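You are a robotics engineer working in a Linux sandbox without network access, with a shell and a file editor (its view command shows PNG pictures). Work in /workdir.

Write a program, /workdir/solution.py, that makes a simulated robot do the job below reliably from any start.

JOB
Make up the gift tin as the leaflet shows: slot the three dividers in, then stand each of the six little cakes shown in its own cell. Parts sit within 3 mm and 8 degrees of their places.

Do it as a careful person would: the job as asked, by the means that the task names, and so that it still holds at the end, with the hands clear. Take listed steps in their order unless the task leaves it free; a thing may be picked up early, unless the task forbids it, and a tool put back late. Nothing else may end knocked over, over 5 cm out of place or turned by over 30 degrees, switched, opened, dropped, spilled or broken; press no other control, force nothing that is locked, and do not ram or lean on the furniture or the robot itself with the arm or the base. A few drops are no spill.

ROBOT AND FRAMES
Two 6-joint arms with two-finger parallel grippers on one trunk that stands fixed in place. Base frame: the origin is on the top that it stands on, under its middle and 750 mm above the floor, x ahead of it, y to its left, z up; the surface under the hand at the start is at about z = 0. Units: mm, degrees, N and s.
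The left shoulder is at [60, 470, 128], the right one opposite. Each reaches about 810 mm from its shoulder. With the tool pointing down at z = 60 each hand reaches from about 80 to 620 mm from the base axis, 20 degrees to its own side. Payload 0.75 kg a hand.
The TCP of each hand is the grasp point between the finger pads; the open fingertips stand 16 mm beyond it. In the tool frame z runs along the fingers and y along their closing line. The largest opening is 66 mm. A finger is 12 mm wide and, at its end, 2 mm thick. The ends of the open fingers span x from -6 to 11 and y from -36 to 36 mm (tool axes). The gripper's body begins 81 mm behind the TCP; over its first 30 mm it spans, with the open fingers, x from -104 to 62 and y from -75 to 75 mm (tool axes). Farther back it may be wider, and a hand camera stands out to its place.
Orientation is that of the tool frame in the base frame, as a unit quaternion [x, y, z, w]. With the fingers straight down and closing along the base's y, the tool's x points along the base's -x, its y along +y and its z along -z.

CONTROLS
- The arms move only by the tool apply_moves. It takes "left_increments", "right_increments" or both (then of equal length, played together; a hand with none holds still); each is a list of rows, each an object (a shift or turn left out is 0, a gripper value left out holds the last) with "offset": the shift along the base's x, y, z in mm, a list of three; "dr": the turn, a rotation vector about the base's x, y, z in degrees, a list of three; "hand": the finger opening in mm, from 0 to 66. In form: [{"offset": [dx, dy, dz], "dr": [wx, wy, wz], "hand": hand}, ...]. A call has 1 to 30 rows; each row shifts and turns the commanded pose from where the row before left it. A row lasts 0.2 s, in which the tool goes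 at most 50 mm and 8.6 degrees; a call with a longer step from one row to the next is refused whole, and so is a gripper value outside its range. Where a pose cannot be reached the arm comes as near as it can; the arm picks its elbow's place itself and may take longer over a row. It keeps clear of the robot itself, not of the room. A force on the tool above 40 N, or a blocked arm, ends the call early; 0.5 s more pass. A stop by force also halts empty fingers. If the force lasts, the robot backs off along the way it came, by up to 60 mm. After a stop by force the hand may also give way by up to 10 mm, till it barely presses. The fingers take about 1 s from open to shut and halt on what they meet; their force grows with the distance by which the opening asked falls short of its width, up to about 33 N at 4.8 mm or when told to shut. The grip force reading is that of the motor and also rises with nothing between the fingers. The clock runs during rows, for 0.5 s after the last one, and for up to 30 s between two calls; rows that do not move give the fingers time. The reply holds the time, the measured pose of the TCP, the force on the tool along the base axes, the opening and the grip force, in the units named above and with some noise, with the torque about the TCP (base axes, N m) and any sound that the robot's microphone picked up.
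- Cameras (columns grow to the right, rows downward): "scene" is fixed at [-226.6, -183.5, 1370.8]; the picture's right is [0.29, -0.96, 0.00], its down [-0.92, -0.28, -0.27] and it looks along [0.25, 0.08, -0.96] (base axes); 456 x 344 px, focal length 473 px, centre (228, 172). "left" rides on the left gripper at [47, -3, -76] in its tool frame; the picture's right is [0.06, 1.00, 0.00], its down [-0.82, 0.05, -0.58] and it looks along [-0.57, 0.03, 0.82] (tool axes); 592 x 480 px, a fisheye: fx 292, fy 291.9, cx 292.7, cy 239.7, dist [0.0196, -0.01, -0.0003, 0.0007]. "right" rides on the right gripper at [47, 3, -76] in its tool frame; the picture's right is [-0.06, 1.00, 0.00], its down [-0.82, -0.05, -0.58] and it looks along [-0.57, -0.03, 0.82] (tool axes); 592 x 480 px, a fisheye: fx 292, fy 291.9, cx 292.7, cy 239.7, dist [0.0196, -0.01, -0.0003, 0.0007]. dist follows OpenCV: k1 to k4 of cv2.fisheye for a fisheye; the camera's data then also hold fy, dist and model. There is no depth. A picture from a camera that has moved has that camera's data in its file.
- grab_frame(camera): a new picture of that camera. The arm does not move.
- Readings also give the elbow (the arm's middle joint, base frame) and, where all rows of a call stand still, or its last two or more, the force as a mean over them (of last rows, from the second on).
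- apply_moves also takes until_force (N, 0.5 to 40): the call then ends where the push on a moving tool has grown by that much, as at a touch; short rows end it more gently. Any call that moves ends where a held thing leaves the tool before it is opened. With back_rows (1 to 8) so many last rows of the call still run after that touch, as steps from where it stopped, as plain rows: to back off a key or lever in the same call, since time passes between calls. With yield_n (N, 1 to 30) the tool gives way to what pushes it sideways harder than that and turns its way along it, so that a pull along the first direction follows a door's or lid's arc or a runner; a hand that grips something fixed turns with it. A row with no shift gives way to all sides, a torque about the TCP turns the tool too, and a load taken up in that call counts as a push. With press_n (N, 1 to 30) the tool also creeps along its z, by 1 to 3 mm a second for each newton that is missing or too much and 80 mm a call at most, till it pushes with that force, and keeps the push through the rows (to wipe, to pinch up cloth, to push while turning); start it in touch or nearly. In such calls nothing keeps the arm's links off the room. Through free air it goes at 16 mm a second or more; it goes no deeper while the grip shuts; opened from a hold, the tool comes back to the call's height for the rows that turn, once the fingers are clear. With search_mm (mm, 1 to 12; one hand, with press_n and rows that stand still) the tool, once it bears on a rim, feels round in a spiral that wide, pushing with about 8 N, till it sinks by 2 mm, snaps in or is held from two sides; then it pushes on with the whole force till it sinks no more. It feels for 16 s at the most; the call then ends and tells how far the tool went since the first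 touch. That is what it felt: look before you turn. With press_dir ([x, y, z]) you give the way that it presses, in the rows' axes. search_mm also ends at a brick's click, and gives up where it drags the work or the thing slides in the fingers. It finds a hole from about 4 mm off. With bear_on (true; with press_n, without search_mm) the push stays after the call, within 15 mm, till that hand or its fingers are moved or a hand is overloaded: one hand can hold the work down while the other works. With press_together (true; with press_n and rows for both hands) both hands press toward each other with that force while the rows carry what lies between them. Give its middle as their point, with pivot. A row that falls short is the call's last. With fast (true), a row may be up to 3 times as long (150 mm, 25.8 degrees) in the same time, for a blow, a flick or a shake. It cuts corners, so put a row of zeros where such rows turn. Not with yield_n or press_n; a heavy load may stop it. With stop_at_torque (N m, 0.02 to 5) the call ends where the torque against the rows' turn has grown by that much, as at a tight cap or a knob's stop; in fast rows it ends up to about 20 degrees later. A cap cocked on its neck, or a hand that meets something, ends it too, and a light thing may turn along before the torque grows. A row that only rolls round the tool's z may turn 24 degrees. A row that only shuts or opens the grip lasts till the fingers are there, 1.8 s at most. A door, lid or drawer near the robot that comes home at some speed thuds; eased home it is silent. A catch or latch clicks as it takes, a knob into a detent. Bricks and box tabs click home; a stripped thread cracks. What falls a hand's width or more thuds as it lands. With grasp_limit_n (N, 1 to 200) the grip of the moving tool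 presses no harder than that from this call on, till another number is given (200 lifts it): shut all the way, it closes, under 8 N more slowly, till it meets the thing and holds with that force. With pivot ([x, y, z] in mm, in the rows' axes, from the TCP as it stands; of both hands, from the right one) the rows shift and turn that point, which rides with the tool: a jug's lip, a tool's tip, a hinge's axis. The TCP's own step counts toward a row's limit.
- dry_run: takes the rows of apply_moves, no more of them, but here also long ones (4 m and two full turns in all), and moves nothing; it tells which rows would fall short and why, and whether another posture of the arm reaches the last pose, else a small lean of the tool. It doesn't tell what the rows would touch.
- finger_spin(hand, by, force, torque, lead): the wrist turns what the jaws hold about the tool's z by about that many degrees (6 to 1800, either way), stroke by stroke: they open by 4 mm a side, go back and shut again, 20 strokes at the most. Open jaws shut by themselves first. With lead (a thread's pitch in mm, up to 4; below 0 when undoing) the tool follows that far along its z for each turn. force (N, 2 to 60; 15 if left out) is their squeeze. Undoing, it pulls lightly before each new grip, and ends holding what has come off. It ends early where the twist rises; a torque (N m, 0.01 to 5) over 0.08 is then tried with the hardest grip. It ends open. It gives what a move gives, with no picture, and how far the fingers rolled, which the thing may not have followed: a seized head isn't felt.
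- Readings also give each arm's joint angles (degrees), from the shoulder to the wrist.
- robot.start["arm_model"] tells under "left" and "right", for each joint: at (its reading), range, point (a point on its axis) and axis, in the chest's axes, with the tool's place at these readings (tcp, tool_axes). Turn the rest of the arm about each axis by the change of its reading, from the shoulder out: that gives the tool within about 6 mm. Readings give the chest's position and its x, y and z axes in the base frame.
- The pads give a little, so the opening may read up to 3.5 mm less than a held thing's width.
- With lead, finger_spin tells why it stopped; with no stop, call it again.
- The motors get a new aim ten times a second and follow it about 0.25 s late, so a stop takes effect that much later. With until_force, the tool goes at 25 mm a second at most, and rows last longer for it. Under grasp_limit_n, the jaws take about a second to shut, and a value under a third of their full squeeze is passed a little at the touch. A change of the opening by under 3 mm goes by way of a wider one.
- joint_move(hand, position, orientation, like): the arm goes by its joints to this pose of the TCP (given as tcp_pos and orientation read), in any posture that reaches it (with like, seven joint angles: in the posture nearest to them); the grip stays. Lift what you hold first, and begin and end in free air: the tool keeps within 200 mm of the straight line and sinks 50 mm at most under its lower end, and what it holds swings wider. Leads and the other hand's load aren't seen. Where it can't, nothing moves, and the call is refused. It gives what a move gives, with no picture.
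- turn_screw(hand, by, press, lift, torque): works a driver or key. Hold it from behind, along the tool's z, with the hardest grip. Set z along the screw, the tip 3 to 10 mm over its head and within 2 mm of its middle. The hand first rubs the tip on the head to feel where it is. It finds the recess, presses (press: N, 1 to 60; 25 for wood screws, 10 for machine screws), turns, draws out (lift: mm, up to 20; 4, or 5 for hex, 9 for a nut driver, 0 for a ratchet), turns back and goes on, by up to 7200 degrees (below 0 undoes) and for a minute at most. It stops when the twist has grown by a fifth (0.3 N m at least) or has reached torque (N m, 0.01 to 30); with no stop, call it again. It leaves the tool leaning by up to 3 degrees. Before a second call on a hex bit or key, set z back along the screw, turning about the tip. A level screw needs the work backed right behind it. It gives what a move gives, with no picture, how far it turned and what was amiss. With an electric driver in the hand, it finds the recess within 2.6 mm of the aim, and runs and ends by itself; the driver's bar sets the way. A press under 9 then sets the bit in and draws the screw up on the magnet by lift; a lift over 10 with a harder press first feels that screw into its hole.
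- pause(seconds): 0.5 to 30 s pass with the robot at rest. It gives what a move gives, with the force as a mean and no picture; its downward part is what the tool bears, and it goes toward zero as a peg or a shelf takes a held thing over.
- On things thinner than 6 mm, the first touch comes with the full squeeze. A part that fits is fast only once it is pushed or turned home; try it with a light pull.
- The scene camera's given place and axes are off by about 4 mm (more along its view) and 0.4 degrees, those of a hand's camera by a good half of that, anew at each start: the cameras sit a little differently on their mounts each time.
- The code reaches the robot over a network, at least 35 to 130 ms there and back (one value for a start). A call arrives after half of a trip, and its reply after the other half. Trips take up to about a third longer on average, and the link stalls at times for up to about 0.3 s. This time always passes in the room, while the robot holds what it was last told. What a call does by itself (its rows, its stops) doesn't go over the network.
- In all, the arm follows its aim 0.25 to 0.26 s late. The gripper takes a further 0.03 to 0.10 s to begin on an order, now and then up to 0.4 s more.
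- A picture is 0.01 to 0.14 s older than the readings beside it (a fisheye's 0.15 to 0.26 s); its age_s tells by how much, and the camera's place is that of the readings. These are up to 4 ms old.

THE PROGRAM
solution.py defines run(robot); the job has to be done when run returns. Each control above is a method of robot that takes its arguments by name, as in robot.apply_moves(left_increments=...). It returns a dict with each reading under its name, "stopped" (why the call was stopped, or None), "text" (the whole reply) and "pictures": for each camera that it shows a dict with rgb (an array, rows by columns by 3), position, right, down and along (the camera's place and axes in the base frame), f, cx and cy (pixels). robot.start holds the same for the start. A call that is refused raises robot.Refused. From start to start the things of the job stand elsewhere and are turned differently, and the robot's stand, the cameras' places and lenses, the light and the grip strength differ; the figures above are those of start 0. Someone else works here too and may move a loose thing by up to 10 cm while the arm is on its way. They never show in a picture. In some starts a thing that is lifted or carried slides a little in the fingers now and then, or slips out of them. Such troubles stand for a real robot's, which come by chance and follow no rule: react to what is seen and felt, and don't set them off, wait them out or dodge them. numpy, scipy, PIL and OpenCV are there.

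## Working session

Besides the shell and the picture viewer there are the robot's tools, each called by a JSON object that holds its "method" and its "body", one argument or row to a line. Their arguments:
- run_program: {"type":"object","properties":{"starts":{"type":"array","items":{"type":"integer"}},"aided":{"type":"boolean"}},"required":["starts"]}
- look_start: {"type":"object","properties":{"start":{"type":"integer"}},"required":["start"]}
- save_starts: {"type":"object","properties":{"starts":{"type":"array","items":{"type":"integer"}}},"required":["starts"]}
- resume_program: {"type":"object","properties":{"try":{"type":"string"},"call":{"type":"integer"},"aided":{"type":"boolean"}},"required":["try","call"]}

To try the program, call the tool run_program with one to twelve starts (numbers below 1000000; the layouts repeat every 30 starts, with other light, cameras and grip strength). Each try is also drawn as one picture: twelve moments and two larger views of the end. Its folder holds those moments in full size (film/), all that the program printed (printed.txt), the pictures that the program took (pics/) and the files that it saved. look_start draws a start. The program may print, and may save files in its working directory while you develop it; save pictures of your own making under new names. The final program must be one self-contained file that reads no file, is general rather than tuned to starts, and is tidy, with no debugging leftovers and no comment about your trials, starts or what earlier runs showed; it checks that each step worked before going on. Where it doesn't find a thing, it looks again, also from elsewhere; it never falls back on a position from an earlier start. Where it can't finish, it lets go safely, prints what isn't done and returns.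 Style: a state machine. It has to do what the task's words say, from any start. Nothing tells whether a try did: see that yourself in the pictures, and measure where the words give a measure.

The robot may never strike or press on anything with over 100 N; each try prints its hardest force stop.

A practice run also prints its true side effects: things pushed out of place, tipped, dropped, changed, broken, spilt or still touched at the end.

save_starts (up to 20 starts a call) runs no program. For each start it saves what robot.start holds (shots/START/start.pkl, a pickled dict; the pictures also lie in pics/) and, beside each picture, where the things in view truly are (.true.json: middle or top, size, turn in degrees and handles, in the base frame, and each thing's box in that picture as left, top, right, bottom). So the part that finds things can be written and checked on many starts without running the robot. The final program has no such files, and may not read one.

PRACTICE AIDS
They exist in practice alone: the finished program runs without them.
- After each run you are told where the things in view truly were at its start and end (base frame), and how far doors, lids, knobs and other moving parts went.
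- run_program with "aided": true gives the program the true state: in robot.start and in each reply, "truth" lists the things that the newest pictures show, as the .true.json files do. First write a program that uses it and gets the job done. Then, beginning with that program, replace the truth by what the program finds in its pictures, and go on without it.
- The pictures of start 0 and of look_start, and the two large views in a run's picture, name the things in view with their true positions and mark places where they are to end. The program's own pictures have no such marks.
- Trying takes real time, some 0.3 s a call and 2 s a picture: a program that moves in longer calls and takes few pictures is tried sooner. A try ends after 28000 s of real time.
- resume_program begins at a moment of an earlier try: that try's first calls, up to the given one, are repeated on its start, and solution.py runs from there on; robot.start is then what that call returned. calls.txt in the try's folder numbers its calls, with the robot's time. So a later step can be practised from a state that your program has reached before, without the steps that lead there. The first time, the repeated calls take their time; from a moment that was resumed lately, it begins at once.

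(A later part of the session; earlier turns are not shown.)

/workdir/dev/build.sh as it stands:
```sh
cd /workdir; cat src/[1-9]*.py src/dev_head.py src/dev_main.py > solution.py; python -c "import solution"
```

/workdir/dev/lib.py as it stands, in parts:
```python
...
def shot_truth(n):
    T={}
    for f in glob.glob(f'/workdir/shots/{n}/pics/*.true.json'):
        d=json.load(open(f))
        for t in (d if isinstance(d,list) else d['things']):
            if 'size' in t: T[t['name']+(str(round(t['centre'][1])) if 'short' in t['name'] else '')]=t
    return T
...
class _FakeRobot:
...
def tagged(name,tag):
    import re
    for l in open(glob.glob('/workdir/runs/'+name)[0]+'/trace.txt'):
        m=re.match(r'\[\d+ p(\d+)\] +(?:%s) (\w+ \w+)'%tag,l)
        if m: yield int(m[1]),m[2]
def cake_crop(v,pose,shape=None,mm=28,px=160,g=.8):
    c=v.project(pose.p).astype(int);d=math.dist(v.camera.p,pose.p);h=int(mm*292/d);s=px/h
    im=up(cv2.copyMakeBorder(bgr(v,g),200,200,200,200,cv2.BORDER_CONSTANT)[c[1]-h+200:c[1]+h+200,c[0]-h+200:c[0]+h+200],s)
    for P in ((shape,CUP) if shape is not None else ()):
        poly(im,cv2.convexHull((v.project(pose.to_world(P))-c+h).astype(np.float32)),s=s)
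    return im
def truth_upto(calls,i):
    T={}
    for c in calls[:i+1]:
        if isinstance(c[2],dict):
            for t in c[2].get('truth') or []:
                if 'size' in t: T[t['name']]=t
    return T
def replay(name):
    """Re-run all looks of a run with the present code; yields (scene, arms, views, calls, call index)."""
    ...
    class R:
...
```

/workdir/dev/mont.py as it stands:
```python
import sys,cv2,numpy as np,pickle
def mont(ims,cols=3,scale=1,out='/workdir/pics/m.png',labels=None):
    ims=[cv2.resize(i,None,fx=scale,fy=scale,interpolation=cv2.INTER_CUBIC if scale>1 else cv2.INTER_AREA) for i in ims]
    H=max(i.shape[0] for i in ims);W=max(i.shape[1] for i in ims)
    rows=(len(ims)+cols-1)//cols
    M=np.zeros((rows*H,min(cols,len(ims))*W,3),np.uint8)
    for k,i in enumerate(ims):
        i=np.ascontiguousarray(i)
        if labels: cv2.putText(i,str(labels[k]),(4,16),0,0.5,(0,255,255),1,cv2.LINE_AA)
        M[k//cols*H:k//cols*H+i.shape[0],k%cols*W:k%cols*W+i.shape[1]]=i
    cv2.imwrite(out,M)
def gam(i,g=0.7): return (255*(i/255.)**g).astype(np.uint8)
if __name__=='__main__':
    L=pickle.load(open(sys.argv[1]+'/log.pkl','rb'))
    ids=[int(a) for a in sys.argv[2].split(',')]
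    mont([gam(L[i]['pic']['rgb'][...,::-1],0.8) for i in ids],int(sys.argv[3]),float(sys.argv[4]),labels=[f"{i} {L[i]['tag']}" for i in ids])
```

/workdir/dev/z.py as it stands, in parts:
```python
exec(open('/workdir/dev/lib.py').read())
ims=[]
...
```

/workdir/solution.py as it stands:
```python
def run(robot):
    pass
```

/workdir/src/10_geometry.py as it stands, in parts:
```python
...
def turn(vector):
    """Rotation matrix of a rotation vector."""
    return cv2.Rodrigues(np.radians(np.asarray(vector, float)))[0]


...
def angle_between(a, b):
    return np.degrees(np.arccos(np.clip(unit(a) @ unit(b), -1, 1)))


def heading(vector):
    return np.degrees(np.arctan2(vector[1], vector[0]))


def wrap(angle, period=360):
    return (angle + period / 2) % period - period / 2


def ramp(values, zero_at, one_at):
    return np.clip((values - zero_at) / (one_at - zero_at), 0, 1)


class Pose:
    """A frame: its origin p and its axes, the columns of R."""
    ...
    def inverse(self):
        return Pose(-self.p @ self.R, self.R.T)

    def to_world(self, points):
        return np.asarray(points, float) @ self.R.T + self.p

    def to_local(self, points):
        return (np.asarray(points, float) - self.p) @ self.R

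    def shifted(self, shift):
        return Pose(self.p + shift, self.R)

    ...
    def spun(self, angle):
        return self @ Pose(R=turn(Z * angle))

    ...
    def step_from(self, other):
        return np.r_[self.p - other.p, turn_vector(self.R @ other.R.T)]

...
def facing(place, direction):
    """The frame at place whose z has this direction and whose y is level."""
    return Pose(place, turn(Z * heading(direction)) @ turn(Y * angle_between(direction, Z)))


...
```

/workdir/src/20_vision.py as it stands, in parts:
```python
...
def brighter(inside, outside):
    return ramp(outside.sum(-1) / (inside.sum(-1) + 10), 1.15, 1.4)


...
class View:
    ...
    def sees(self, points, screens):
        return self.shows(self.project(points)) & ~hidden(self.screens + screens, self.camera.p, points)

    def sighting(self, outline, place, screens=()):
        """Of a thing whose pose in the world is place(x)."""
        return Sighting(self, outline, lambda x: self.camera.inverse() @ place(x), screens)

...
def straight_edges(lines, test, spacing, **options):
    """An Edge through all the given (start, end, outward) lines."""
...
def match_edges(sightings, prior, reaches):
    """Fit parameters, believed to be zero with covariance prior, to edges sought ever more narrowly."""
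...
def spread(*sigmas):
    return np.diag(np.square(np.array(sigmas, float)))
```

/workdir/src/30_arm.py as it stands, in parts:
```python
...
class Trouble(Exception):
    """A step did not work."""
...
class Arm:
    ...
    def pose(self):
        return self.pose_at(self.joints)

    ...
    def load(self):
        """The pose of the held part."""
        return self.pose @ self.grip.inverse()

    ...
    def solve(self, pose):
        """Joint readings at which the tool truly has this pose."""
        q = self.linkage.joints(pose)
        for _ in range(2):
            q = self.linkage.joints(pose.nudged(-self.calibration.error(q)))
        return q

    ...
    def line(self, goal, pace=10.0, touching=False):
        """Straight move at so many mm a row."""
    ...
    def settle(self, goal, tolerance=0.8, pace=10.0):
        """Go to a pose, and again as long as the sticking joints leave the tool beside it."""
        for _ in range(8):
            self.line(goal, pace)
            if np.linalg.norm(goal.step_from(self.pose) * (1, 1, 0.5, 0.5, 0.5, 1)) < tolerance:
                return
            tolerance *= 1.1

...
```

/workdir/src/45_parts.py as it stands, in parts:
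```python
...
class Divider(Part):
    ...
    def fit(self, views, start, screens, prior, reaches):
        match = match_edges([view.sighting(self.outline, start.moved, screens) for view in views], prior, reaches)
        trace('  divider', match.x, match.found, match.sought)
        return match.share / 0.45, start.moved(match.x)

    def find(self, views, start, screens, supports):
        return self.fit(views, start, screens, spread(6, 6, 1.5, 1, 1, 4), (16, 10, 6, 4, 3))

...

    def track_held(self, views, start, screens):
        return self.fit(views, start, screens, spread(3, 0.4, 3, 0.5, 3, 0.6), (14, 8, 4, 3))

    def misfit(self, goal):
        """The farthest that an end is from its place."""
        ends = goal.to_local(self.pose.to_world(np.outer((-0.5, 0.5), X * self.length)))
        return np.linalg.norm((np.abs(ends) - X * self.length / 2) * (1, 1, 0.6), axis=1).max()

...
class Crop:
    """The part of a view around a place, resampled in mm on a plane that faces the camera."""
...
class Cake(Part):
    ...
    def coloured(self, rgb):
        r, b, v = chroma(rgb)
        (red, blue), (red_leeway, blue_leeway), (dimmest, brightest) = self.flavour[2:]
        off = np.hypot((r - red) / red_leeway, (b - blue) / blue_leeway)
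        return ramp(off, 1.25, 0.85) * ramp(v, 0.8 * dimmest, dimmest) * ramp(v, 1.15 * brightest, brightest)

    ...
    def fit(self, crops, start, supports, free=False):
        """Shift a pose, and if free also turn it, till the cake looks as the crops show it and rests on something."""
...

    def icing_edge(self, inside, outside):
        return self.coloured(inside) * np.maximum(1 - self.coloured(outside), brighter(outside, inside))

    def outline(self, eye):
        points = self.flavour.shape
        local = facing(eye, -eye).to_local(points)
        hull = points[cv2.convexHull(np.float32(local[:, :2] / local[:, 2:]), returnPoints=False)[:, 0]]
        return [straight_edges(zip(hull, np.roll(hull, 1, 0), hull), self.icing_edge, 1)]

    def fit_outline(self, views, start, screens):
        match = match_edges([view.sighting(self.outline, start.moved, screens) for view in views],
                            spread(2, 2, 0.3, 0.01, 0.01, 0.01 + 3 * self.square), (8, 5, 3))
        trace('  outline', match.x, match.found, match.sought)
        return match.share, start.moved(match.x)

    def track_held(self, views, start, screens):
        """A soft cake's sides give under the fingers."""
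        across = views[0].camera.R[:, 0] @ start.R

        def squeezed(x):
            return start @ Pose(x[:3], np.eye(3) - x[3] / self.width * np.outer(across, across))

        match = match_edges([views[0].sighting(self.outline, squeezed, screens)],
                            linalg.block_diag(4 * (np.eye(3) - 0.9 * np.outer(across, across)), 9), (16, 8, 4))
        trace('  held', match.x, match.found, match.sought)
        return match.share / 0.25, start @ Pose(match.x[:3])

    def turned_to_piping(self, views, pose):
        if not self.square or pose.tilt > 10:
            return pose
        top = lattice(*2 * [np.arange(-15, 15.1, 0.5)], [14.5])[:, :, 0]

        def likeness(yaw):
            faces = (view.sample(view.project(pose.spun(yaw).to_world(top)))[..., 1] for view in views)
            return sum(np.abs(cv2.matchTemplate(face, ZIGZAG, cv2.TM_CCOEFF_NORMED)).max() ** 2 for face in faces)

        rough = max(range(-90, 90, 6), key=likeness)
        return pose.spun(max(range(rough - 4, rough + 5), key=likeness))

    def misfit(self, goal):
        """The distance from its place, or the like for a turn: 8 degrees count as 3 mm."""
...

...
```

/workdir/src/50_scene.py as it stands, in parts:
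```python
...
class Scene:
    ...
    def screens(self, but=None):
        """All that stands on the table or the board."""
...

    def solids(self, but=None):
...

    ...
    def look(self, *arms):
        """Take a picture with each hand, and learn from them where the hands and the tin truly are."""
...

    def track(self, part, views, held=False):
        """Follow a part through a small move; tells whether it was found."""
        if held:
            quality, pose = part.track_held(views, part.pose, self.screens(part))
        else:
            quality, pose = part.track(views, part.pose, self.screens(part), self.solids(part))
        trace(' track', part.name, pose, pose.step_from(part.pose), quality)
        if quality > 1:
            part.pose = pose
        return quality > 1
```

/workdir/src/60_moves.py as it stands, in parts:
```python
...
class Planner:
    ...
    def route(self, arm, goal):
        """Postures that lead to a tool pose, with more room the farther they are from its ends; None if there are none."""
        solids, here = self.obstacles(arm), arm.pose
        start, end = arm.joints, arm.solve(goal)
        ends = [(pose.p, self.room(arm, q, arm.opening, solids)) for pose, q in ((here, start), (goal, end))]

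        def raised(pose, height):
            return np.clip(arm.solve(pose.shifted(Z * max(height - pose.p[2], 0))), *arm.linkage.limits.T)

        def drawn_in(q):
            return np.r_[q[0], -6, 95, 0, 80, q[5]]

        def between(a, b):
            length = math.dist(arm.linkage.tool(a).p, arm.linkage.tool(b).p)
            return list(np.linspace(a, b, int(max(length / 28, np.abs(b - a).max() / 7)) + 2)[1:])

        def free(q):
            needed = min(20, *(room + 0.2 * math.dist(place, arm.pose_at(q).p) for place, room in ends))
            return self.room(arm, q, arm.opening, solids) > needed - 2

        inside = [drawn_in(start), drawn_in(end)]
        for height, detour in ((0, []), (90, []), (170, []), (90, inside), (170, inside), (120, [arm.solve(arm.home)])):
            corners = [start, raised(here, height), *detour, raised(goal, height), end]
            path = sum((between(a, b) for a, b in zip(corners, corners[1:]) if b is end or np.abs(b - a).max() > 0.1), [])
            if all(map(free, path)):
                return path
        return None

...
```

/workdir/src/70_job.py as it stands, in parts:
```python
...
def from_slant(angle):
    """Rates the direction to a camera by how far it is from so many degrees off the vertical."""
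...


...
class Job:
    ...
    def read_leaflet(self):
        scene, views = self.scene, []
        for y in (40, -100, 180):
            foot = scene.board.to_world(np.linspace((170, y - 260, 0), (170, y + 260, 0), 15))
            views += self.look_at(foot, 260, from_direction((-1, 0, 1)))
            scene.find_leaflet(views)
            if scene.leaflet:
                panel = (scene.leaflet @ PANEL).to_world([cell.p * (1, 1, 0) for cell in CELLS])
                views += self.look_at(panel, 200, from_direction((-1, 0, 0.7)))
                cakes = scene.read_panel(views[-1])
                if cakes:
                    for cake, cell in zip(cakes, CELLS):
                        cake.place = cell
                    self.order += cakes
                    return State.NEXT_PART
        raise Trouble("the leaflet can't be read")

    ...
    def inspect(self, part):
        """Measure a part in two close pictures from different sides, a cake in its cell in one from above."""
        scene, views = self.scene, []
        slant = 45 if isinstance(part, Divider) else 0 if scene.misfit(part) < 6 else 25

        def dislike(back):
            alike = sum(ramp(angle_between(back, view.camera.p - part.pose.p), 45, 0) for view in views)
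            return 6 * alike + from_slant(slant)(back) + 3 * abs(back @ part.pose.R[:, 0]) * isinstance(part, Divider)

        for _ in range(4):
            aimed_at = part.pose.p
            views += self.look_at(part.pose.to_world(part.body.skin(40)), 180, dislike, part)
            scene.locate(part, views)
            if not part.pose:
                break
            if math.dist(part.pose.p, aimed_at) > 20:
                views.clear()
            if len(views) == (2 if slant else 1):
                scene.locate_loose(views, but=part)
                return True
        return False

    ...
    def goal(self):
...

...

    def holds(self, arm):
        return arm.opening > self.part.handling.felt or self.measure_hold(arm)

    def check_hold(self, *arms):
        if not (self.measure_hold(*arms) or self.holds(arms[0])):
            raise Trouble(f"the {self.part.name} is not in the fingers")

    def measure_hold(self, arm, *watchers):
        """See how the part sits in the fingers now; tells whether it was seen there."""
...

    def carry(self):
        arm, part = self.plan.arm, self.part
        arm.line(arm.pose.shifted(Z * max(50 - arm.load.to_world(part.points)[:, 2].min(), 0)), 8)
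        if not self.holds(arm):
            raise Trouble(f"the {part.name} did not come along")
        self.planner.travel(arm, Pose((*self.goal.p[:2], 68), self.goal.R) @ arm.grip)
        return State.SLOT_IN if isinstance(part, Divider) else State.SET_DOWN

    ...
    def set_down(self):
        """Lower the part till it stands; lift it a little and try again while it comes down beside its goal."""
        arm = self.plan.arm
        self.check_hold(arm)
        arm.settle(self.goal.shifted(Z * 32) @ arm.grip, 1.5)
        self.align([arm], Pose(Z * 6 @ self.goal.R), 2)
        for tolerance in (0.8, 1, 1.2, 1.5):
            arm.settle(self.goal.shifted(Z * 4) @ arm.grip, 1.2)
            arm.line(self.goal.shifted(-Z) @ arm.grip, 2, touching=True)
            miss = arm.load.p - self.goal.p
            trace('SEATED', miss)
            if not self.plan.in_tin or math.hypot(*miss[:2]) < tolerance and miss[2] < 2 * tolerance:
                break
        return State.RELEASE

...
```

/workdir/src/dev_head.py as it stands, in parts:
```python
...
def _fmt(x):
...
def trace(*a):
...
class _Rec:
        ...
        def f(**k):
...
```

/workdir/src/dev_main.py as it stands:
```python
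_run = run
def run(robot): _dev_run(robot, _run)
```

View /workdir/pics/m.png

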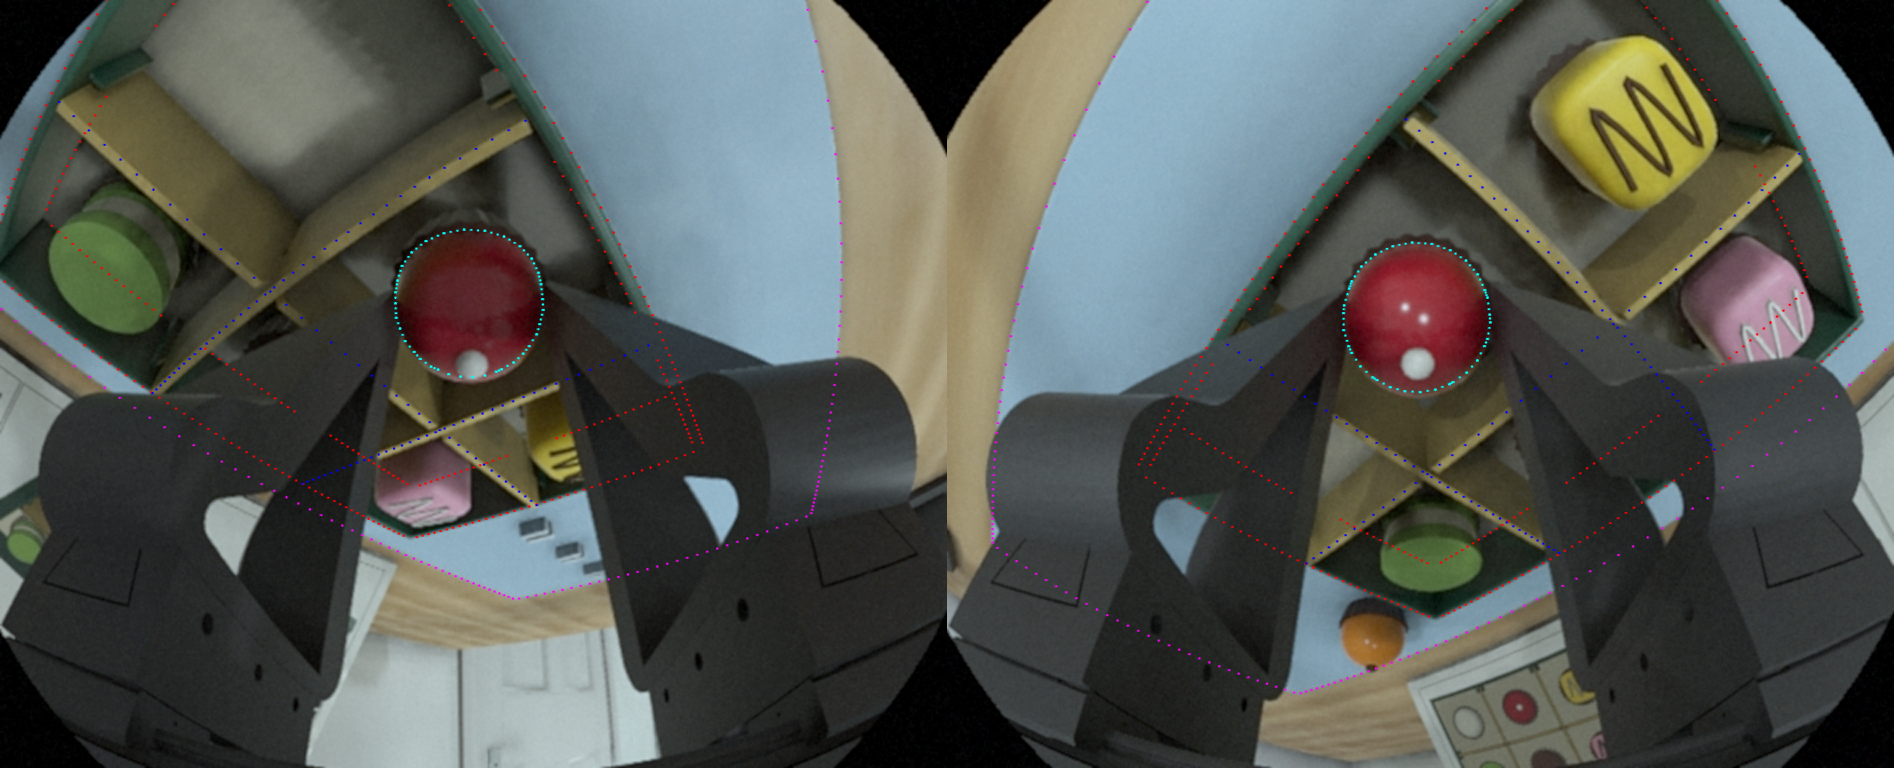

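```bash
cd /workdir && cat > dev/z2.py <<'E'
exec(open('/workdir/dev/lib.py').read())
from collections import defaultdict
D=defaultdict(Counter)
for n in range(30):
    for k,t in shot_truth(n).items():
        if 'divider' not in k and not t['tilt']: D[k][(tuple(t['size']),t['centre'][2])]+=1
for k,v in D.items():
    if sum(v.values())>10: print(k,v.most_common(4))
E
python dev/z2.py
cat > dev/t_size.py <<'E'
exec(open('/workdir/dev/lib.py').read())
from collections import defaultdict
for r in sys.argv[1:]:
    D=defaultdict(list)
    for sc,arms,views,calls,i in replay(r):
        v=views[0]
        for c in sc.cakes:
            if not c.pose or c.pose.tilt>1 or math.dist(c.pose.p,v.camera.p)>200 or math.dist(c.pose.p,arms[0].pose.p)<25: continue
            if v.sees(c.pose.to_world(c.points),sc.screens(c)).mean()<.9: continue
            z=min((16,24,28),key=lambda z:abs(z-c.pose.p[2]));start=Pose((*c.pose.p[:2],z),c.pose.R)
            m=match_edges([v.sighting(c.outline,lambda x:start@Pose((x[0],x[1],0),turn(Z*x[3])*(1+x[2]/100)),sc.screens(c))],spread(3,3,10,.01+3*c.square),(10,6,4,3))
            if m.share>.5: D[c.name].append((m.x[2],math.dist(c.pose.p,v.camera.p),angle_between(v.camera.p-start.p,Z),z))
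    for k,a in sorted(D.items()):
        a=np.array(a);f=lambda s:'%+.1f±%.1f(%d)'%(np.median(a[s,0]),a[s,0].std(),s.sum()) if s.any() else '-'
        print(r,k,'near',f(a[:,1]<150),'far',f(a[:,1]>=150),'top',f(a[:,2]<15),'slant',f(a[:,2]>=15),'tin',f(a[:,3]==28),'out',f(a[:,3]<28))
E
(python dev/t_size.py 014_start13 014_start12 > /tmp/a.txt & python dev/t_size.py 013_start1 013_start5 013_start6 > /tmp/b.txt; wait); cat /tmp/a.txt /tmp/b.txt | sort -k2,3
```

```text
pink fondant cake [(((34.0, 34.0, 31.0), 24.0), 21), (((34.0, 34.0, 31.0), 16.0), 7)]
green macaron [(((34.0, 34.0, 30.0), 23.0), 26), (((34.0, 34.0, 30.0), 15.0), 2)]
lemon fondant cake [(((34.0, 34.0, 31.0), 24.0), 24), (((34.0, 34.0, 31.0), 16.0), 3)]
raspberry dome [(((34.0, 34.0, 32.0), 24.0), 21), (((34.0, 34.0, 32.0), 16.0), 4)]
coconut ball [(((34.0, 34.0, 33.0), 25.0), 26), (((34.0, 34.0, 33.0), 17.0), 2)]
gift tin leaflet [(((420.0, 193.0, 265.0), 133.0), 30)]
gift tin [(((183.0, 124.0, 28.0), 22.0), 30)]
blue pastry board [(((640.0, 260.0, 17.0), 9.0), 30)]
apricot dome [(((34.0, 34.0, 32.0), 24.0), 30)]
purple macaron [(((34.0, 34.0, 30.0), 23.0), 30)]
chocolate truffle [(((34.0, 34.0, 33.0), 25.0), 21), (((34.0, 34.0, 33.0), 17.0), 5)]
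013_start1 apricot dome near - far -0.2±1.0(5) top -0.2±0.0(1) slant -0.2±1.2(4) tin - out -0.2±1.0(5)
013_start5 apricot dome near - far +2.0±0.0(1) top +2.0±0.0(1) slant - tin - out +2.0±0.0(1)
013_start6 apricot dome near - far +1.2±0.0(1) top - slant +1.2±0.0(1) tin - out +1.2±0.0(1)
014_start12 apricot dome near - far +0.8±1.6(7) top - slant +0.8±1.6(7) tin - out +0.8±1.6(7)
014_start13 apricot dome near - far +0.8±0.5(4) top +1.3±0.0(1) slant +0.5±0.4(3) tin - out +0.8±0.5(4)
013_start1 chocolate truffle near +2.9±1.3(3) far +3.8±2.1(4) top +5.4±0.1(2) slant +2.7±1.7(5) tin +4.1±1.4(4) out +2.7±2.1(3)
013_start5 chocolate truffle near +2.2±0.6(3) far +4.9±2.0(9) top +4.8±0.0(1) slant +3.4±2.3(11) tin +3.2±1.0(4) out +5.3±2.4(8)
013_start6 chocolate truffle near - far +1.7±0.0(1) top - slant +1.7±0.0(1) tin - out +1.7±0.0(1)
014_start12 chocolate truffle near +2.2±0.4(8) far +2.0±2.0(14) top +5.8±0.0(1) slant +2.2±1.5(21) tin +2.2±1.0(19) out +2.2±3.2(3)
014_start13 chocolate truffle near +2.3±0.3(8) far +1.0±2.0(14) top +4.0±1.5(2) slant +1.1±1.5(20) tin +1.2±1.2(19) out +2.1±2.9(3)
013_start1 coconut ball near +1.7±0.0(1) far +2.1±0.1(2) top +2.0±0.0(1) slant +1.9±0.2(2) tin - out +2.0±0.2(3)
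014_start12 coconut ball near +1.9±0.3(10) far +1.3±0.8(16) top +2.3±0.5(8) slant +1.8±0.7(18) tin +2.0±0.3(13) out +1.2±0.7(13)
014_start13 coconut ball near +1.2±0.0(1) far +1.3±0.4(2) top +1.7±0.0(1) slant +1.1±0.1(2) tin - out +1.2±0.3(3)
013_start1 green macaron near +1.9±0.0(1) far +0.8±1.8(4) top -0.6±0.0(2) slant +2.3±0.6(3) tin -0.6±0.0(1) out +2.1±1.5(4)
013_start5 green macaron near +1.9±0.0(1) far +1.0±2.2(2) top - slant +1.9±1.8(3) tin - out +1.9±1.8(3)
013_start6 green macaron near - far -1.9±0.0(1) top - slant -1.9±0.0(1) tin - out -1.9±0.0(1)
014_start12 green macaron near -0.5±0.4(16) far -0.6±2.0(11) top -0.5±0.0(1) slant -0.5±1.4(26) tin -0.5±0.3(21) out +1.8±2.4(6)
014_start13 green macaron near -1.5±0.8(4) far -1.2±1.3(22) top -0.7±0.3(2) slant -1.2±1.3(24) tin -1.2±0.9(23) out +0.2±2.1(3)
013_start1 lemon fondant near -0.8±0.0(1) far -1.0±0.7(3) top -1.0±0.0(1) slant -0.8±0.8(3) tin - out -0.9±0.7(4)
013_start5 lemon fondant near -1.3±0.0(1) far -0.5±0.0(1) top -0.5±0.0(1) slant -1.3±0.0(1) tin - out -0.9±0.4(2)
013_start6 lemon fondant near - far -1.8±0.3(2) top - slant -1.8±0.3(2) tin - out -1.8±0.3(2)
014_start12 lemon fondant near -3.0±1.7(2) far -2.3±1.9(5) top -5.1±0.0(1) slant -2.1±1.8(6) tin -5.1±0.0(1) out -2.1±1.8(6)
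014_start13 lemon fondant near -1.6±0.1(2) far -1.8±0.5(5) top -1.1±0.0(1) slant -1.7±0.4(6) tin -1.1±0.0(1) out -1.7±0.4(6)
013_start1 pink fondant near -0.9±0.5(3) far -0.8±0.4(6) top -1.0±0.5(2) slant -0.9±0.4(7) tin -0.8±0.5(6) out -0.9±0.0(3)
013_start5 pink fondant near -0.1±0.3(4) far -0.5±0.5(6) top -0.8±0.4(2) slant -0.4±0.4(8) tin -0.3±0.5(7) out -0.6±0.2(3)
013_start6 pink fondant near -0.8±0.0(1) far -0.7±0.3(3) top -0.9±0.2(2) slant -0.5±0.2(2) tin -1.1±0.0(1) out -0.7±0.2(3)
014_start12 pink fondant near -2.5±1.5(2) far -2.4±1.4(9) top -5.1±0.0(1) slant -2.2±1.3(10) tin -5.1±0.0(1) out -2.2±1.3(10)
014_start13 pink fondant near -0.5±0.4(5) far -0.9±0.6(40) top -0.6±0.2(2) slant -0.9±0.6(43) tin -0.9±0.6(39) out -0.9±0.9(6)
013_start1 purple macaron near - far -0.4±1.9(3) top - slant -0.4±1.9(3) tin - out -0.4±1.9(3)
013_start5 purple macaron near - far -1.6±0.0(1) top - slant -1.6±0.0(1) tin - out -1.6±0.0(1)
013_start6 purple macaron near - far -1.0±0.8(2) top - slant -1.0±0.8(2) tin - out -1.0±0.8(2)
014_start12 purple macaron near -0.4±1.6(4) far +2.0±2.0(5) top +1.6±0.4(2) slant -0.1±2.2(7) tin - out +1.2±2.0(9)
014_start13 purple macaron near +0.2±0.1(2) far -1.9±0.0(1) top - slant +0.1±1.0(3) tin - out +0.1±1.0(3)
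013_start1 raspberry dome near - far +1.4±0.0(1) top - slant +1.4±0.0(1) tin - out +1.4±0.0(1)
014_start12 raspberry dome near -1.8±0.4(10) far -2.7±1.5(10) top -1.0±0.0(1) slant -1.8±1.2(19) tin -1.9±0.6(15) out -0.6±2.0(5)
014_start13 raspberry dome near -0.4±1.1(14) far -0.2±1.6(14) top +0.7±1.7(10) slant -0.5±1.0(18) tin -0.2±1.3(23) out -1.5±0.7(5)
```

```bash
cd /workdir && python - <<'E'
p='src/45_parts.py';s=open(p).read()
a=s.index('    def find(self, views, start, screens, supports):\n        crops')
b=s.index('    def turned_to_piping')
s=s[:a]+'''    def icing_edge(self, inside, outside):
        return self.coloured(inside) * np.maximum(1 - self.coloured(outside), brighter(outside, inside))

    def outline(self, eye):
        points = self.flavour.shape
        local = facing(eye, -eye).to_local(points)
        hull = points[cv2.convexHull(np.float32(local[:, :2] / local[:, 2:]), returnPoints=False)[:, 0]]
        return [straight_edges(zip(hull, np.roll(hull, 1, 0), hull), self.icing_edge, 1)]

    def fit_outline(self, views, start, screens, rise, reaches):
        """Fit the rim of the icing. The cake may be off in height by about rise, and squeezed out of shape."""
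        def place(x):
            return start.shifted(x[:3]).spun(x[3])

        def squeezed(x):
            return place(x) @ Pose(R=np.diag(1 + np.r_[x[4:], 0] / 100))

        prior = spread(2, 2, rise, 3, 8, 8) if self.square else spread(2, 2, rise, 0.01, 3, 3)
        match = match_edges([view.sighting(self.outline, squeezed, screens) for view in views], prior, reaches)
        trace('  outline', match.x, match.found, match.sought)
        return match.share / 0.3, place(match.x)

    def sharpened(self, views, pose, screens):
        if pose.tilt > 1:
            return pose
        pose = self.turned_to_piping(views, pose) if self.square else pose
        quality, sharp = self.fit_outline(views, pose, screens, 0.2, (7, 4, 3))
        return sharp if quality > 1.4 else pose

    def find(self, views, start, screens, supports):
        crops = [Crop(view, start.p, screens) for view in views]
        quality, pose = max((self.fit(crops, Pose(start.p).spun(yaw), supports) for yaw in (0, 45)[:1 + self.square]), key=first)
        benefit = 0.043 + 0.05 * np.mean([crop.cluttered for crop in crops]) ** 2
        fits = [(quality + benefit, self.sharpened(views, pose, screens))]
        if quality + benefit < 1.4:
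            lying = [Pose(start.p, turn(Z * yaw) @ turn(Y * 95)) for yaw in range(0, 360, 90)]
            fits += [self.fit(crops, guess, supports, free=True) for guess in [pose] + lying]
        trace('  cake', self.name, len(views), *(f'{0.7 * q:.3f}/{p.tilt:.0f}' for q, p in fits))
        return max(fits, key=first)

    def track(self, views, start, screens, supports):
        quality, pose = self.fit([Crop(view, start.p, screens) for view in views], start, supports)
        return quality, self.sharpened(views, Pose(pose.p, start.R), screens)

    def track_held(self, views, start, screens, rise):
        return self.fit_outline(views, start, screens, rise, (16, 8, 4, 3))

'''+s[b:]
s=s.replace('''        if not self.square or pose.tilt > 10:
            return pose
        top = lattice''','''        top = lattice''')
s=s.replace('''    def track_held(self, views, start, screens):
        return self.fit(views, start, screens, spread(3, 0.4, 3, 0.5, 3, 0.6), (14, 8, 4, 3))''','''    def track_held(self, views, start, screens, rise):
        return self.fit(views, start, screens, spread(3, 0.4, 1.5 * rise, 0.5, 3, 0.6), (14, 8, 4, 3))''')
open(p,'w').write(s)

p='src/50_scene.py';s=open(p).read()
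a=s.index('    def track(self, part, views, held=False):')
s=s[:a]+'''    def track(self, part, views):
        """Follow a part through a small move; tells whether it was found."""
        quality, pose = part.track(views, part.pose, self.screens(part), self.solids(part))
        trace(' track', part.name, pose, pose.step_from(part.pose), quality)
        if quality > 1:
            part.pose = pose
        return quality > 1

    def measure_hold(self, arm, *watchers, standing_at=None):
        """See how the held part sits in the fingers now; tells whether it was seen there."""
        part, views = arm.held, self.look(arm, *watchers)
        start = Pose((*arm.load.p[:2], standing_at or arm.load.p[2]), arm.load.R)
        trace('STANDS' if standing_at else 'HELD', part.name, arm.opening)
        quality, pose = part.track_held(views, start, self.screens(part), 0.3 if standing_at else 2)
        trace(' track', part.name, pose, pose.step_from(arm.load), quality)
        if quality > 1:
            arm.grip = pose.inverse() @ arm.pose
        part.pose = arm.load
        return quality > 1


'''
open(p,'w').write(s)

p='src/70_job.py';s=open(p).read()
a=s.index('    def holds(self, arm):')
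b=s.index('    def carry(self):')
s=s[:a]+'''    def holds(self, arm):
        return arm.opening > self.part.handling.felt or self.scene.measure_hold(arm)

    def check_hold(self, *arms):
        if not (self.scene.measure_hold(*arms) or self.holds(arms[0])):
            raise Trouble(f"the {self.part.name} is not in the fingers")

'''+s[b:]
s=s.replace('''        for tolerance in (0.8, 1, 1.2, 1.5):
            arm.settle(self.goal.shifted(Z * 4) @ arm.grip, 1.2)
            arm.line(self.goal.shifted(-Z) @ arm.grip, 2, touching=True)
            miss = arm.load.p - self.goal.p
            trace('SEATED', miss)
            if not self.plan.in_tin or math.hypot(*miss[:2]) < tolerance and miss[2] < 2 * tolerance:
                break
''','''        for tolerance in (0.9, 1.1, 1.3, 1.5, 1.5):
            arm.settle(self.goal.shifted(Z * 4) @ arm.grip, 1.2)
            arm.line(self.goal.shifted(-Z) @ arm.grip, 2, touching=True)
            judged = self.plan.in_tin and self.scene.measure_hold(arm, standing_at=self.goal.p[2])
            trace('SEATED', arm.load.step_from(self.goal), self.part.misfit(self.goal))
            if not judged or self.part.misfit(self.goal) < tolerance:
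                break
''')
open(p,'w').write(s)

p='src/60_moves.py';s=open(p).read()
s=s.replace('''        def free(q):
            needed = min(20, *(room''','''        def free(q, wanted):
            needed = min(wanted, *(room''')
s=s.replace('''        for height, detour in ((0, []), (90, []), (170, []), (90, inside), (170, inside), (120, [arm.solve(arm.home)])):
            corners''','''        ways = (0, []), (90, []), (170, []), (90, inside), (170, inside), (120, [arm.solve(arm.home)])
        for wanted, (height, detour) in itertools.product((20, 10), ways):
            corners''')
s=s.replace("if all(map(free, path)):","if all(free(q, wanted) for q in path):")
open(p,'w').write(s)
E
cat > dev/t_cell.py <<'E'
exec(open('/workdir/dev/lib.py').read())
ims=[];lab=[]
for r in sys.argv[2:]:
    tags={k:(tag,name) for tag in sys.argv[1].split(',') for k,name in tagged(r,tag) if 'divider' not in name}
    for sc,arms,views,calls,i in replay(r):
        v=views[0];k=v.index
        if k not in tags: continue
        tag,name=tags[k];c=sc.by[name]
        T=truth_upto(calls,i);tin=T['gift tin'];t=[T[n] for n in T if n.startswith(name)][0]
        true=Pose((*tin['centre'][:2],0),turn(Z*(tin['yaw']+90))).to_local(t['centre'])
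        start=c.pose
        if np.abs(true[1])>90 or abs(true[0])>60 or true[2]>45: continue
        if tag in('HELD','STANDS'):
            start=arms[0].pose@sc.grip.inverse()
            if tag=='STANDS': start.p[2]=28
            q,pose=c.track_held([v],start,sc.screens(c),2 if tag=='HELD' else .3)
        else:
            q,pose=c.find([v],start,sc.screens(c),sc.solids(c))
        yaw=lambda p:'yaw %.0f'%wrap(heading(p.R[:,0])-heading(sc.tin.R[:,0])-t['yaw']+tin['yaw'],180) if c.square else ''
        print(r[-2:],k,tag,name[:5],'true',_fmt(true),'prior',_fmt(sc.tin.to_local(start.p)-true),'fit q %.2f'%q,_fmt(sc.tin.to_local(pose.p)-true),'tilt %.0f'%pose.tilt,yaw(pose))
        ims.append(cake_crop(v,pose,c.flavour.shape,px=90));lab.append(f'{r[-2:]} {k}')
mont(ims,10,labels=lab)
E
(python dev/t_cell.py HELD,MISFIT 014_start13 > /tmp/a.txt & python dev/t_cell.py HELD,MISFIT 014_start12 > /tmp/b.txt; wait); head -18 /tmp/a.txt; head -16 /tmp/b.txt
```

```text
13 59 HELD pink  true [26.0 60.0 35.0] prior [2.1 -0.7 -1.2] fit q 2.83 [2.4 -0.9 -1.6] tilt 0 yaw -1
13 60 MISFIT pink  true [28.0 59.0 28.0] prior [1.3 -0.5 0.0] fit q 1.49 [-0.6 -0.0 0.1] tilt 0 yaw -0
13 62 HELD pink  true [28.0 59.0 28.0] prior [-0.0 -0.0 -0.1] fit q 2.53 [0.8 0.5 -0.5] tilt 0 yaw -0
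13 65 HELD pink  true [28.0 59.0 35.0] prior [1.5 -0.5 -0.9] fit q 2.84 [1.9 -0.2 -1.3] tilt 0 yaw 1
13 66 MISFIT pink  true [28.0 59.0 28.0] prior [1.6 -0.6 0.0] fit q 1.49 [0.2 -0.2 0.1] tilt 0 yaw 0
13 71 HELD choco true [29.0 0.0 32.0] prior [0.3 -0.3 1.4] fit q 1.92 [0.2 -0.4 1.5] tilt 0 
13 72 MISFIT choco true [30.0 0.0 29.0] prior [-0.4 -0.8 -1.0] fit q 1.49 [-0.4 0.1 -1.0] tilt 0 
13 77 HELD green true [30.0 -58.0 33.0] prior [-0.1 -1.3 0.9] fit q 3.24 [0.1 -1.5 1.0] tilt 0 
13 78 MISFIT green true [29.0 -58.0 27.0] prior [0.6 -1.5 1.0] fit q 1.47 [-0.7 -0.1 1.1] tilt 0 
13 84 HELD lemon true [-29.0 57.0 35.0] prior [-0.0 2.0 -1.7] fit q 1.96 [0.1 2.4 -2.0] tilt 0 yaw 0
13 85 MISFIT lemon true [-30.0 58.0 28.0] prior [0.5 0.9 0.0] fit q 1.50 [0.3 0.7 -0.0] tilt 0 yaw -0
13 91 HELD raspb true [-30.0 1.0 34.0] prior [1.0 -0.6 -0.2] fit q 2.21 [1.1 -0.5 -0.6] tilt 0 
13 92 MISFIT raspb true [-30.0 0.0 28.0] prior [0.5 -0.5 0.0] fit q 1.47 [-0.9 0.6 -0.0] tilt 0 
13 97 HELD raspb true [-30.0 1.0 34.0] prior [0.5 -0.7 0.2] fit q 2.84 [0.6 -0.7 -0.1] tilt 0 
13 98 MISFIT raspb true [-30.0 1.0 28.0] prior [0.5 -1.5 0.0] fit q 1.50 [-1.2 0.7 -0.0] tilt 0 
13 103 HELD raspb true [-31.0 -1.0 33.0] prior [1.1 1.9 0.1] fit q 2.04 [1.2 1.9 -0.1] tilt 0 
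13 104 MISFIT raspb true [-30.0 -2.5 28.0] prior [0.7 2.2 0.0] fit q 1.49 [-0.9 0.9 -0.1] tilt 0 
13 108 HELD raspb true [-30.0 0.5 35.0] prior [1.1 -0.6 -0.6] fit q 2.86 [1.1 -0.5 -0.7] tilt 0 
12 66 HELD pink  true [28.0 58.0 34.0] prior [0.7 0.6 -0.6] fit q 2.81 [1.2 0.4 -1.4] tilt 0 yaw 3
12 67 MISFIT pink  true [29.0 58.0 28.0] prior [0.2 1.3 0.0] fit q 1.49 [-0.5 0.5 -0.0] tilt 0 yaw 1
12 72 HELD choco true [29.0 0.0 34.0] prior [0.3 -0.4 0.9] fit q 1.71 [0.3 -0.5 1.1] tilt 0 
12 73 MISFIT choco true [29.0 1.0 29.0] prior [0.5 -1.0 -1.0] fit q 1.49 [0.3 -0.7 -1.0] tilt 0 
12 78 HELD green true [28.0 -58.0 32.0] prior [0.7 -1.1 1.4] fit q 3.10 [0.9 -1.3 1.5] tilt 0 
12 79 MISFIT green true [28.0 -59.0 27.0] prior [1.5 -0.0 1.0] fit q 1.48 [-0.2 0.7 1.1] tilt 0 
12 88 HELD lemon true [-29.0 58.0 34.0] prior [-0.4 1.2 -1.5] fit q 2.01 [-0.5 1.6 -1.7] tilt 0 yaw 1
12 89 MISFIT lemon true [-29.0 58.0 28.0] prior [-0.9 1.2 0.0] fit q 1.48 [-0.6 0.2 -0.0] tilt 0 yaw 0
12 95 HELD raspb true [-30.0 -1.0 33.0] prior [-0.1 0.4 -0.4] fit q 1.42 [0.1 2.1 -1.0] tilt 0 
12 96 MISFIT raspb true [-30.0 -2.0 28.0] prior [0.2 2.1 0.0] fit q 1.50 [-0.3 0.1 -0.0] tilt 0 
12 101 HELD cocon true [-29.0 -59.0 32.0] prior [-0.5 0.3 1.8] fit q 3.08 [-0.5 0.3 1.9] tilt 0 
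12 102 MISFIT cocon true [-29.0 -60.0 29.0] prior [-0.5 1.0 -1.0] fit q 1.44 [-0.7 0.2 -1.1] tilt 0 
12 107 HELD cocon true [-30.0 -59.0 32.0] prior [0.1 0.2 1.3] fit q 3.08 [0.1 0.2 1.1] tilt 0 
12 108 MISFIT cocon true [-29.0 -58.0 29.0] prior [-0.6 -0.8 -1.0] fit q 1.43 [-0.6 -0.6 -1.1] tilt 0 
12 112 HELD cocon true [-30.0 -59.0 33.0] prior [0.2 -0.4 1.5] fit q 3.08 [0.3 -0.4 1.6] tilt 0 
12 113 MISFIT cocon true [-30.0 -59.0 29.0] prior [0.5 0.1 -1.0] fit q 1.45 [-0.5 -0.3 -1.1] tilt 0 
```

```bash
cd /workdir && python - <<'E'
p='src/70_job.py';s=open(p).read()
s=s.replace('''        scene, views = self.scene, []
        slant = 45 if isinstance(part, Divider) else 0 if scene.misfit(part) < 6 else 25

        def dislike(back):
            alike = sum(ramp(angle_between(back, view.camera.p - part.pose.p), 45, 0) for view in views)
            return 6 * alike + from_slant(slant)(back)''','''        scene, views = self.scene, []

        def slant():
            return 45 if isinstance(part, Divider) else 0 if scene.misfit(part) < 6 else 25

        def dislike(back):
            alike = sum(ramp(angle_between(back, view.camera.p - part.pose.p), 45, 0) for view in views)
            return 6 * alike + from_slant(slant())(back)''')
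s=s.replace("if len(views) == (2 if slant else 1):","if len(views) >= (2 if slant() else 1):")
open(p,'w').write(s)
E
sh dev/build.sh
```

```text
(no output)
```

{"method": "run_program", "body": {
  "starts": [2,0,7,4],
  "aided": true
}}

```text
start 2: the program ran to its end; ended at 729 s after 344 calls; force stops 0; side effects: petit pink broken; picture: runs/016_start2/film.png
truly, at the start (base frame, mm): long divider middle [290.0, 170.0, 21.0], turned -180.0 degrees; short divider middle [290.0, 220.0, 21.0], turned -180.0 degrees; short divider middle [290.0, 270.0, 21.0], turned -180.0 degrees; pink fondant cake middle [92.0, -85.0, 16.0], turned 102.0 degrees; chocolate truffle middle [304.0, -183.0, 25.0], turned 12.0 degrees; green macaron middle [193.0, -3.0, 23.0], turned 158.0 degrees; lemon fondant cake middle [362.0, -272.0, 24.0], turned 90.0 degrees; raspberry dome middle [274.0, -124.0, 24.0], turned -92.0 degrees; coconut ball middle [395.0, -26.0, 25.0], turned -5.0 degrees; apricot dome middle [362.0, -140.0, 24.0], turned 72.0 degrees; purple macaron middle [218.0, -140.0, 23.0], turned 90.0 degrees; gift tin middle [290.0, 5.0, 22.0], turned -90.0 degrees; blue pastry board middle [290.0, 5.0, 9.0], turned -90.0 degrees; gift tin leaflet middle [570.0, -23.0, 133.0], turned -92.0 degrees
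truly, at the end (base frame, mm): long divider middle [290.0, 4.0, 25.0], turned 90.0 degrees; short divider middle [289.0, -25.0, 25.0], turned -180.0 degrees; short divider middle [290.0, 34.0, 25.0], turned 180.0 degrees; pink fondant cake middle [88.0, -95.0, 16.0], turned 92.0 degrees; chocolate truffle middle [304.0, -183.0, 25.0], turned 12.0 degrees; green macaron middle [193.0, -3.0, 23.0], turned 158.0 degrees; lemon fondant cake middle [362.0, -272.0, 24.0], turned 90.0 degrees; raspberry dome middle [274.0, -124.0, 24.0], turned -92.0 degrees; coconut ball middle [395.0, -26.0, 25.0], turned -5.0 degrees; purple macaron middle [218.0, -140.0, 23.0], turned 90.0 degrees; apricot dome middle [362.0, -140.0, 24.0], turned 72.0 degrees
carry: the right arm stopped: stopped in row 8 (right hand): the held thing left the tool; the commanded pose is now the measured one
Not done: pink fondant, chocolate truffle, green macaron, lemon fondant, raspberry dome, coconut ball

start 0: the program ran to its end; ended at 521 s after 236 calls; force stops 0; side effects: none; picture: runs/016_start0/film.png
truly, at the start (base frame, mm): long divider middle [190.0, 120.0, 21.0], turned -180.0 degrees; short divider middle [190.0, 170.0, 21.0], turned -180.0 degrees; short divider middle [190.0, 220.0, 21.0], turned -180.0 degrees; pink fondant cake middle [91.0, -248.0, 24.0], turned 2.0 degrees; chocolate truffle middle [35.0, -137.0, 18.0], turned 28.0 degrees; green macaron middle [262.0, -256.0, 23.0], turned 81.0 degrees; lemon fondant cake middle [262.0, -322.0, 24.0], turned 90.0 degrees; raspberry dome middle [194.0, -193.0, 24.0], turned 165.0 degrees; coconut ball middle [188.0, -253.0, 25.0], turned -17.0 degrees; gift tin leaflet middle [451.0, -47.0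, 133.0], turned -95.0 degrees; gift tin middle [190.0, -45.0, 22.0], turned -90.0 degrees; blue pastry board middle [190.0, -45.0, 9.0], turned -90.0 degrees; apricot dome middle [262.0, -190.0, 24.0], turned 72.0 degrees; purple macaron middle [118.0, -190.0, 23.0], turned 90.0 degrees
truly, at the end (base frame, mm): long divider middle [191.0, -45.0, 25.0], turned 90.0 degrees; short divider middle [191.0, -74.0, 25.0], turned 0.0 degrees; short divider middle [191.0, -16.0, 25.0], turned 0.0 degrees; pink fondant cake middle [220.0, 17.0, 28.0], turned -90.0 degrees; chocolate truffle middle [35.0, -137.0, 18.0], turned 28.0 degrees; green macaron middle [262.0, -256.0, 23.0], turned 81.0 degrees; lemon fondant cake middle [262.0, -322.0, 24.0], turned 90.0 degrees; raspberry dome middle [194.0, -193.0, 24.0], turned 165.0 degrees; coconut ball middle [188.0, -253.0, 25.0], turned -17.0 degrees; apricot dome middle [262.0, -190.0, 24.0], turned 72.0 degrees; purple macaron middle [118.0, -190.0, 23.0], turned 90.0 degrees; gift tin leaflet middle [451.0, -47.0, 133.0], turned -95.0 degrees; gift tin middle [191.0, -45.0, 22.0], turned -90.0 degrees; blue pastry board middle [190.0, -45.0, 9.0], turned -90.0 degrees
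truly, parts that move: light switch rocker turns from -7 (shut) to 7 (open) degrees: 7 at the start, 7 to 7 on the way, 7 at the end
choose_grip: there is no way to take the pink fondant
choose_grip: there is no way to take the pink fondant
choose_grip: there is no way to take the pink fondant
choose_grip: there is no way to take the pink fondant
choose_grip: there is no way to take the pink fondant
Not done: pink fondant, chocolate truffle, green macaron, lemon fondant, raspberry dome, coconut ball

start 7: the program ran to its end; ended at 2054 s after 946 calls; force stops 0; side effects: none; picture: runs/016_start7/film.png
truly, at the start (base frame, mm): long divider middle [340.0, 120.0, 21.0], turned -180.0 degrees; short divider middle [340.0, 170.0, 21.0], turned -180.0 degrees; short divider middle [340.0, 220.0, 21.0], turned -180.0 degrees; pink fondant cake middle [268.0, -322.0, 24.0], turned 108.0 degrees; chocolate truffle middle [340.0, -190.0, 25.0], turned 81.0 degrees; green macaron middle [195.0, -125.0, 19.0], turned -140.0 degrees; lemon fondant cake middle [87.0, -114.0, 16.0], turned 8.0 degrees; raspberry dome middle [307.0, -250.0, 24.0], turned 56.0 degrees; coconut ball middle [340.0, -322.0, 25.0], turned 99.0 degrees; apricot dome middle [412.0, -190.0, 24.0], turned 72.0 degrees; purple macaron middle [268.0, -190.0, 23.0], turned 90.0 degrees; gift tin middle [340.0, -45.0, 22.0], turned -90.0 degrees; blue pastry board middle [340.0, -45.0, 9.0], turned -90.0 degrees; gift tin leaflet middle [600.0, -71.0, 133.0], turned -91.0 degrees
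truly, at the end (base frame, mm): long divider middle [341.0, -45.0, 25.0], turned 90.0 degrees; short divider middle [342.0, -74.0, 25.0], turned 0.0 degrees; short divider middle [341.0, -15.0, 25.0], turned -180.0 degrees; pink fondant cake middle [371.0, 15.0, 28.0], turned -90.0 degrees; chocolate truffle middle [371.0, -43.0, 29.0], turned -11.0 degrees; green macaron middle [372.0, -104.0, 27.0], turned -173.0 degrees; lemon fondant cake middle [310.0, 13.0, 28.0], turned -90.0 degrees; raspberry dome middle [312.0, -46.0, 28.0], turned -172.0 degrees; coconut ball middle [312.0, -103.0, 29.0], turned 11.0 degrees; purple macaron middle [268.0, -190.0, 23.0], turned 90.0 degrees; apricot dome middle [412.0, -190.0, 24.0], turned 72.0 degrees; gift tin middle [341.0, -44.0, 22.0], turned -90.0 degrees; blue pastry board middle [340.0, -45.0, 9.0], turned -90.0 degrees
carry: the right arm stopped: stopped in row 3 (right hand): the held thing left the tool; the commanded pose is now the measured one
carry: the right arm stopped: stopped in row 7 (right hand): the held thing left the tool; the commanded pose is now the measured one
find: the long divider is nowhere to be seen
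find: the long divider is nowhere to be seen
find: the long divider is nowhere to be seen
find: the long divider is nowhere to be seen
find: the long divider is nowhere to be seen
find: the long divider is nowhere to be seen
find: the long divider is nowhere to be seen
find: the long divider is nowhere to be seen
find: the long divider is nowhere to be seen
find: the long divider is nowhere to be seen
Not done: long divider

start 4: the program ran to its end; ended at 818 s after 501 calls; force stops 0; side effects: none; picture: runs/016_start4/film.png
truly, at the start (base frame, mm): long divider middle [190.0, 170.0, 21.0], turned -180.0 degrees; short divider middle [190.0, 220.0, 21.0], turned -180.0 degrees; short divider middle [190.0, 270.0, 21.0], turned -180.0 degrees; pink fondant cake middle [182.0, -200.0, 24.0], turned -161.0 degrees; chocolate truffle middle [110.0, -210.0, 25.0], turned -159.0 degrees; green macaron middle [301.0, -198.0, 23.0], turned 0.0 degrees; lemon fondant cake middle [262.0, -272.0, 24.0], turned 90.0 degrees; raspberry dome middle [28.0, -146.0, 14.0], turned 31.0 degrees; coconut ball middle [190.0, -272.0, 25.0], turned 99.0 degrees; gift tin leaflet middle [469.0, 59.0, 133.0], turned -88.0 degrees; gift tin middle [190.0, 5.0, 22.0], turned -90.0 degrees; blue pastry board middle [190.0, 5.0, 9.0], turned -90.0 degrees; apricot dome middle [262.0, -140.0, 24.0], turned 72.0 degrees; purple macaron middle [118.0, -140.0, 23.0], turned 90.0 degrees
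truly, at the end (base frame, mm): long divider middle [190.0, 2.0, 25.0], turned 90.0 degrees; short divider middle [191.0, 32.0, 25.0], turned 180.0 degrees; short divider middle [190.0, -27.0, 25.0], turned 180.0 degrees; pink fondant cake middle [219.0, 61.0, 28.0], turned 89.0 degrees; chocolate truffle middle [218.0, 3.0, 29.0], turned 79.0 degrees; green macaron middle [219.0, -56.0, 27.0], turned -89.0 degrees; lemon fondant cake middle [159.0, 62.0, 28.0], turned 90.0 degrees; raspberry dome middle [31.0, -146.0, 14.0], turned 33.0 degrees; coconut ball middle [190.0, -272.0, 25.0], turned 99.0 degrees; apricot dome middle [262.0, -140.0, 24.0], turned 72.0 degrees; purple macaron middle [118.0, -140.0, 23.0], turned 90.0 degrees; gift tin leaflet middle [469.0, 59.0, 133.0], turned -88.0 degrees
truly, parts that move: light switch rocker turns from -7 (shut) to 7 (open) degrees: 7 at the start, 7 to 7 on the way, 7 at the end
slot_in: the long divider could not be lined up
pick: the lemon fondant is no longer where it was
set_down: the raspberry dome could not be lined up
set_down: the raspberry dome could not be lined up
set_down: the raspberry dome could not be lined up
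set_down: the raspberry dome could not be lined up
set_down: the raspberry dome could not be lined up
set_down: the raspberry dome could not be lined up
set_down: the raspberry dome could not be lined up
set_down: the raspberry dome could not be lined up
set_down: the raspberry dome could not be lined up
set_down: the raspberry dome could not be lined up
give_up: the raspberry dome could not be lined up
Not done: raspberry dome, coconut ball
```

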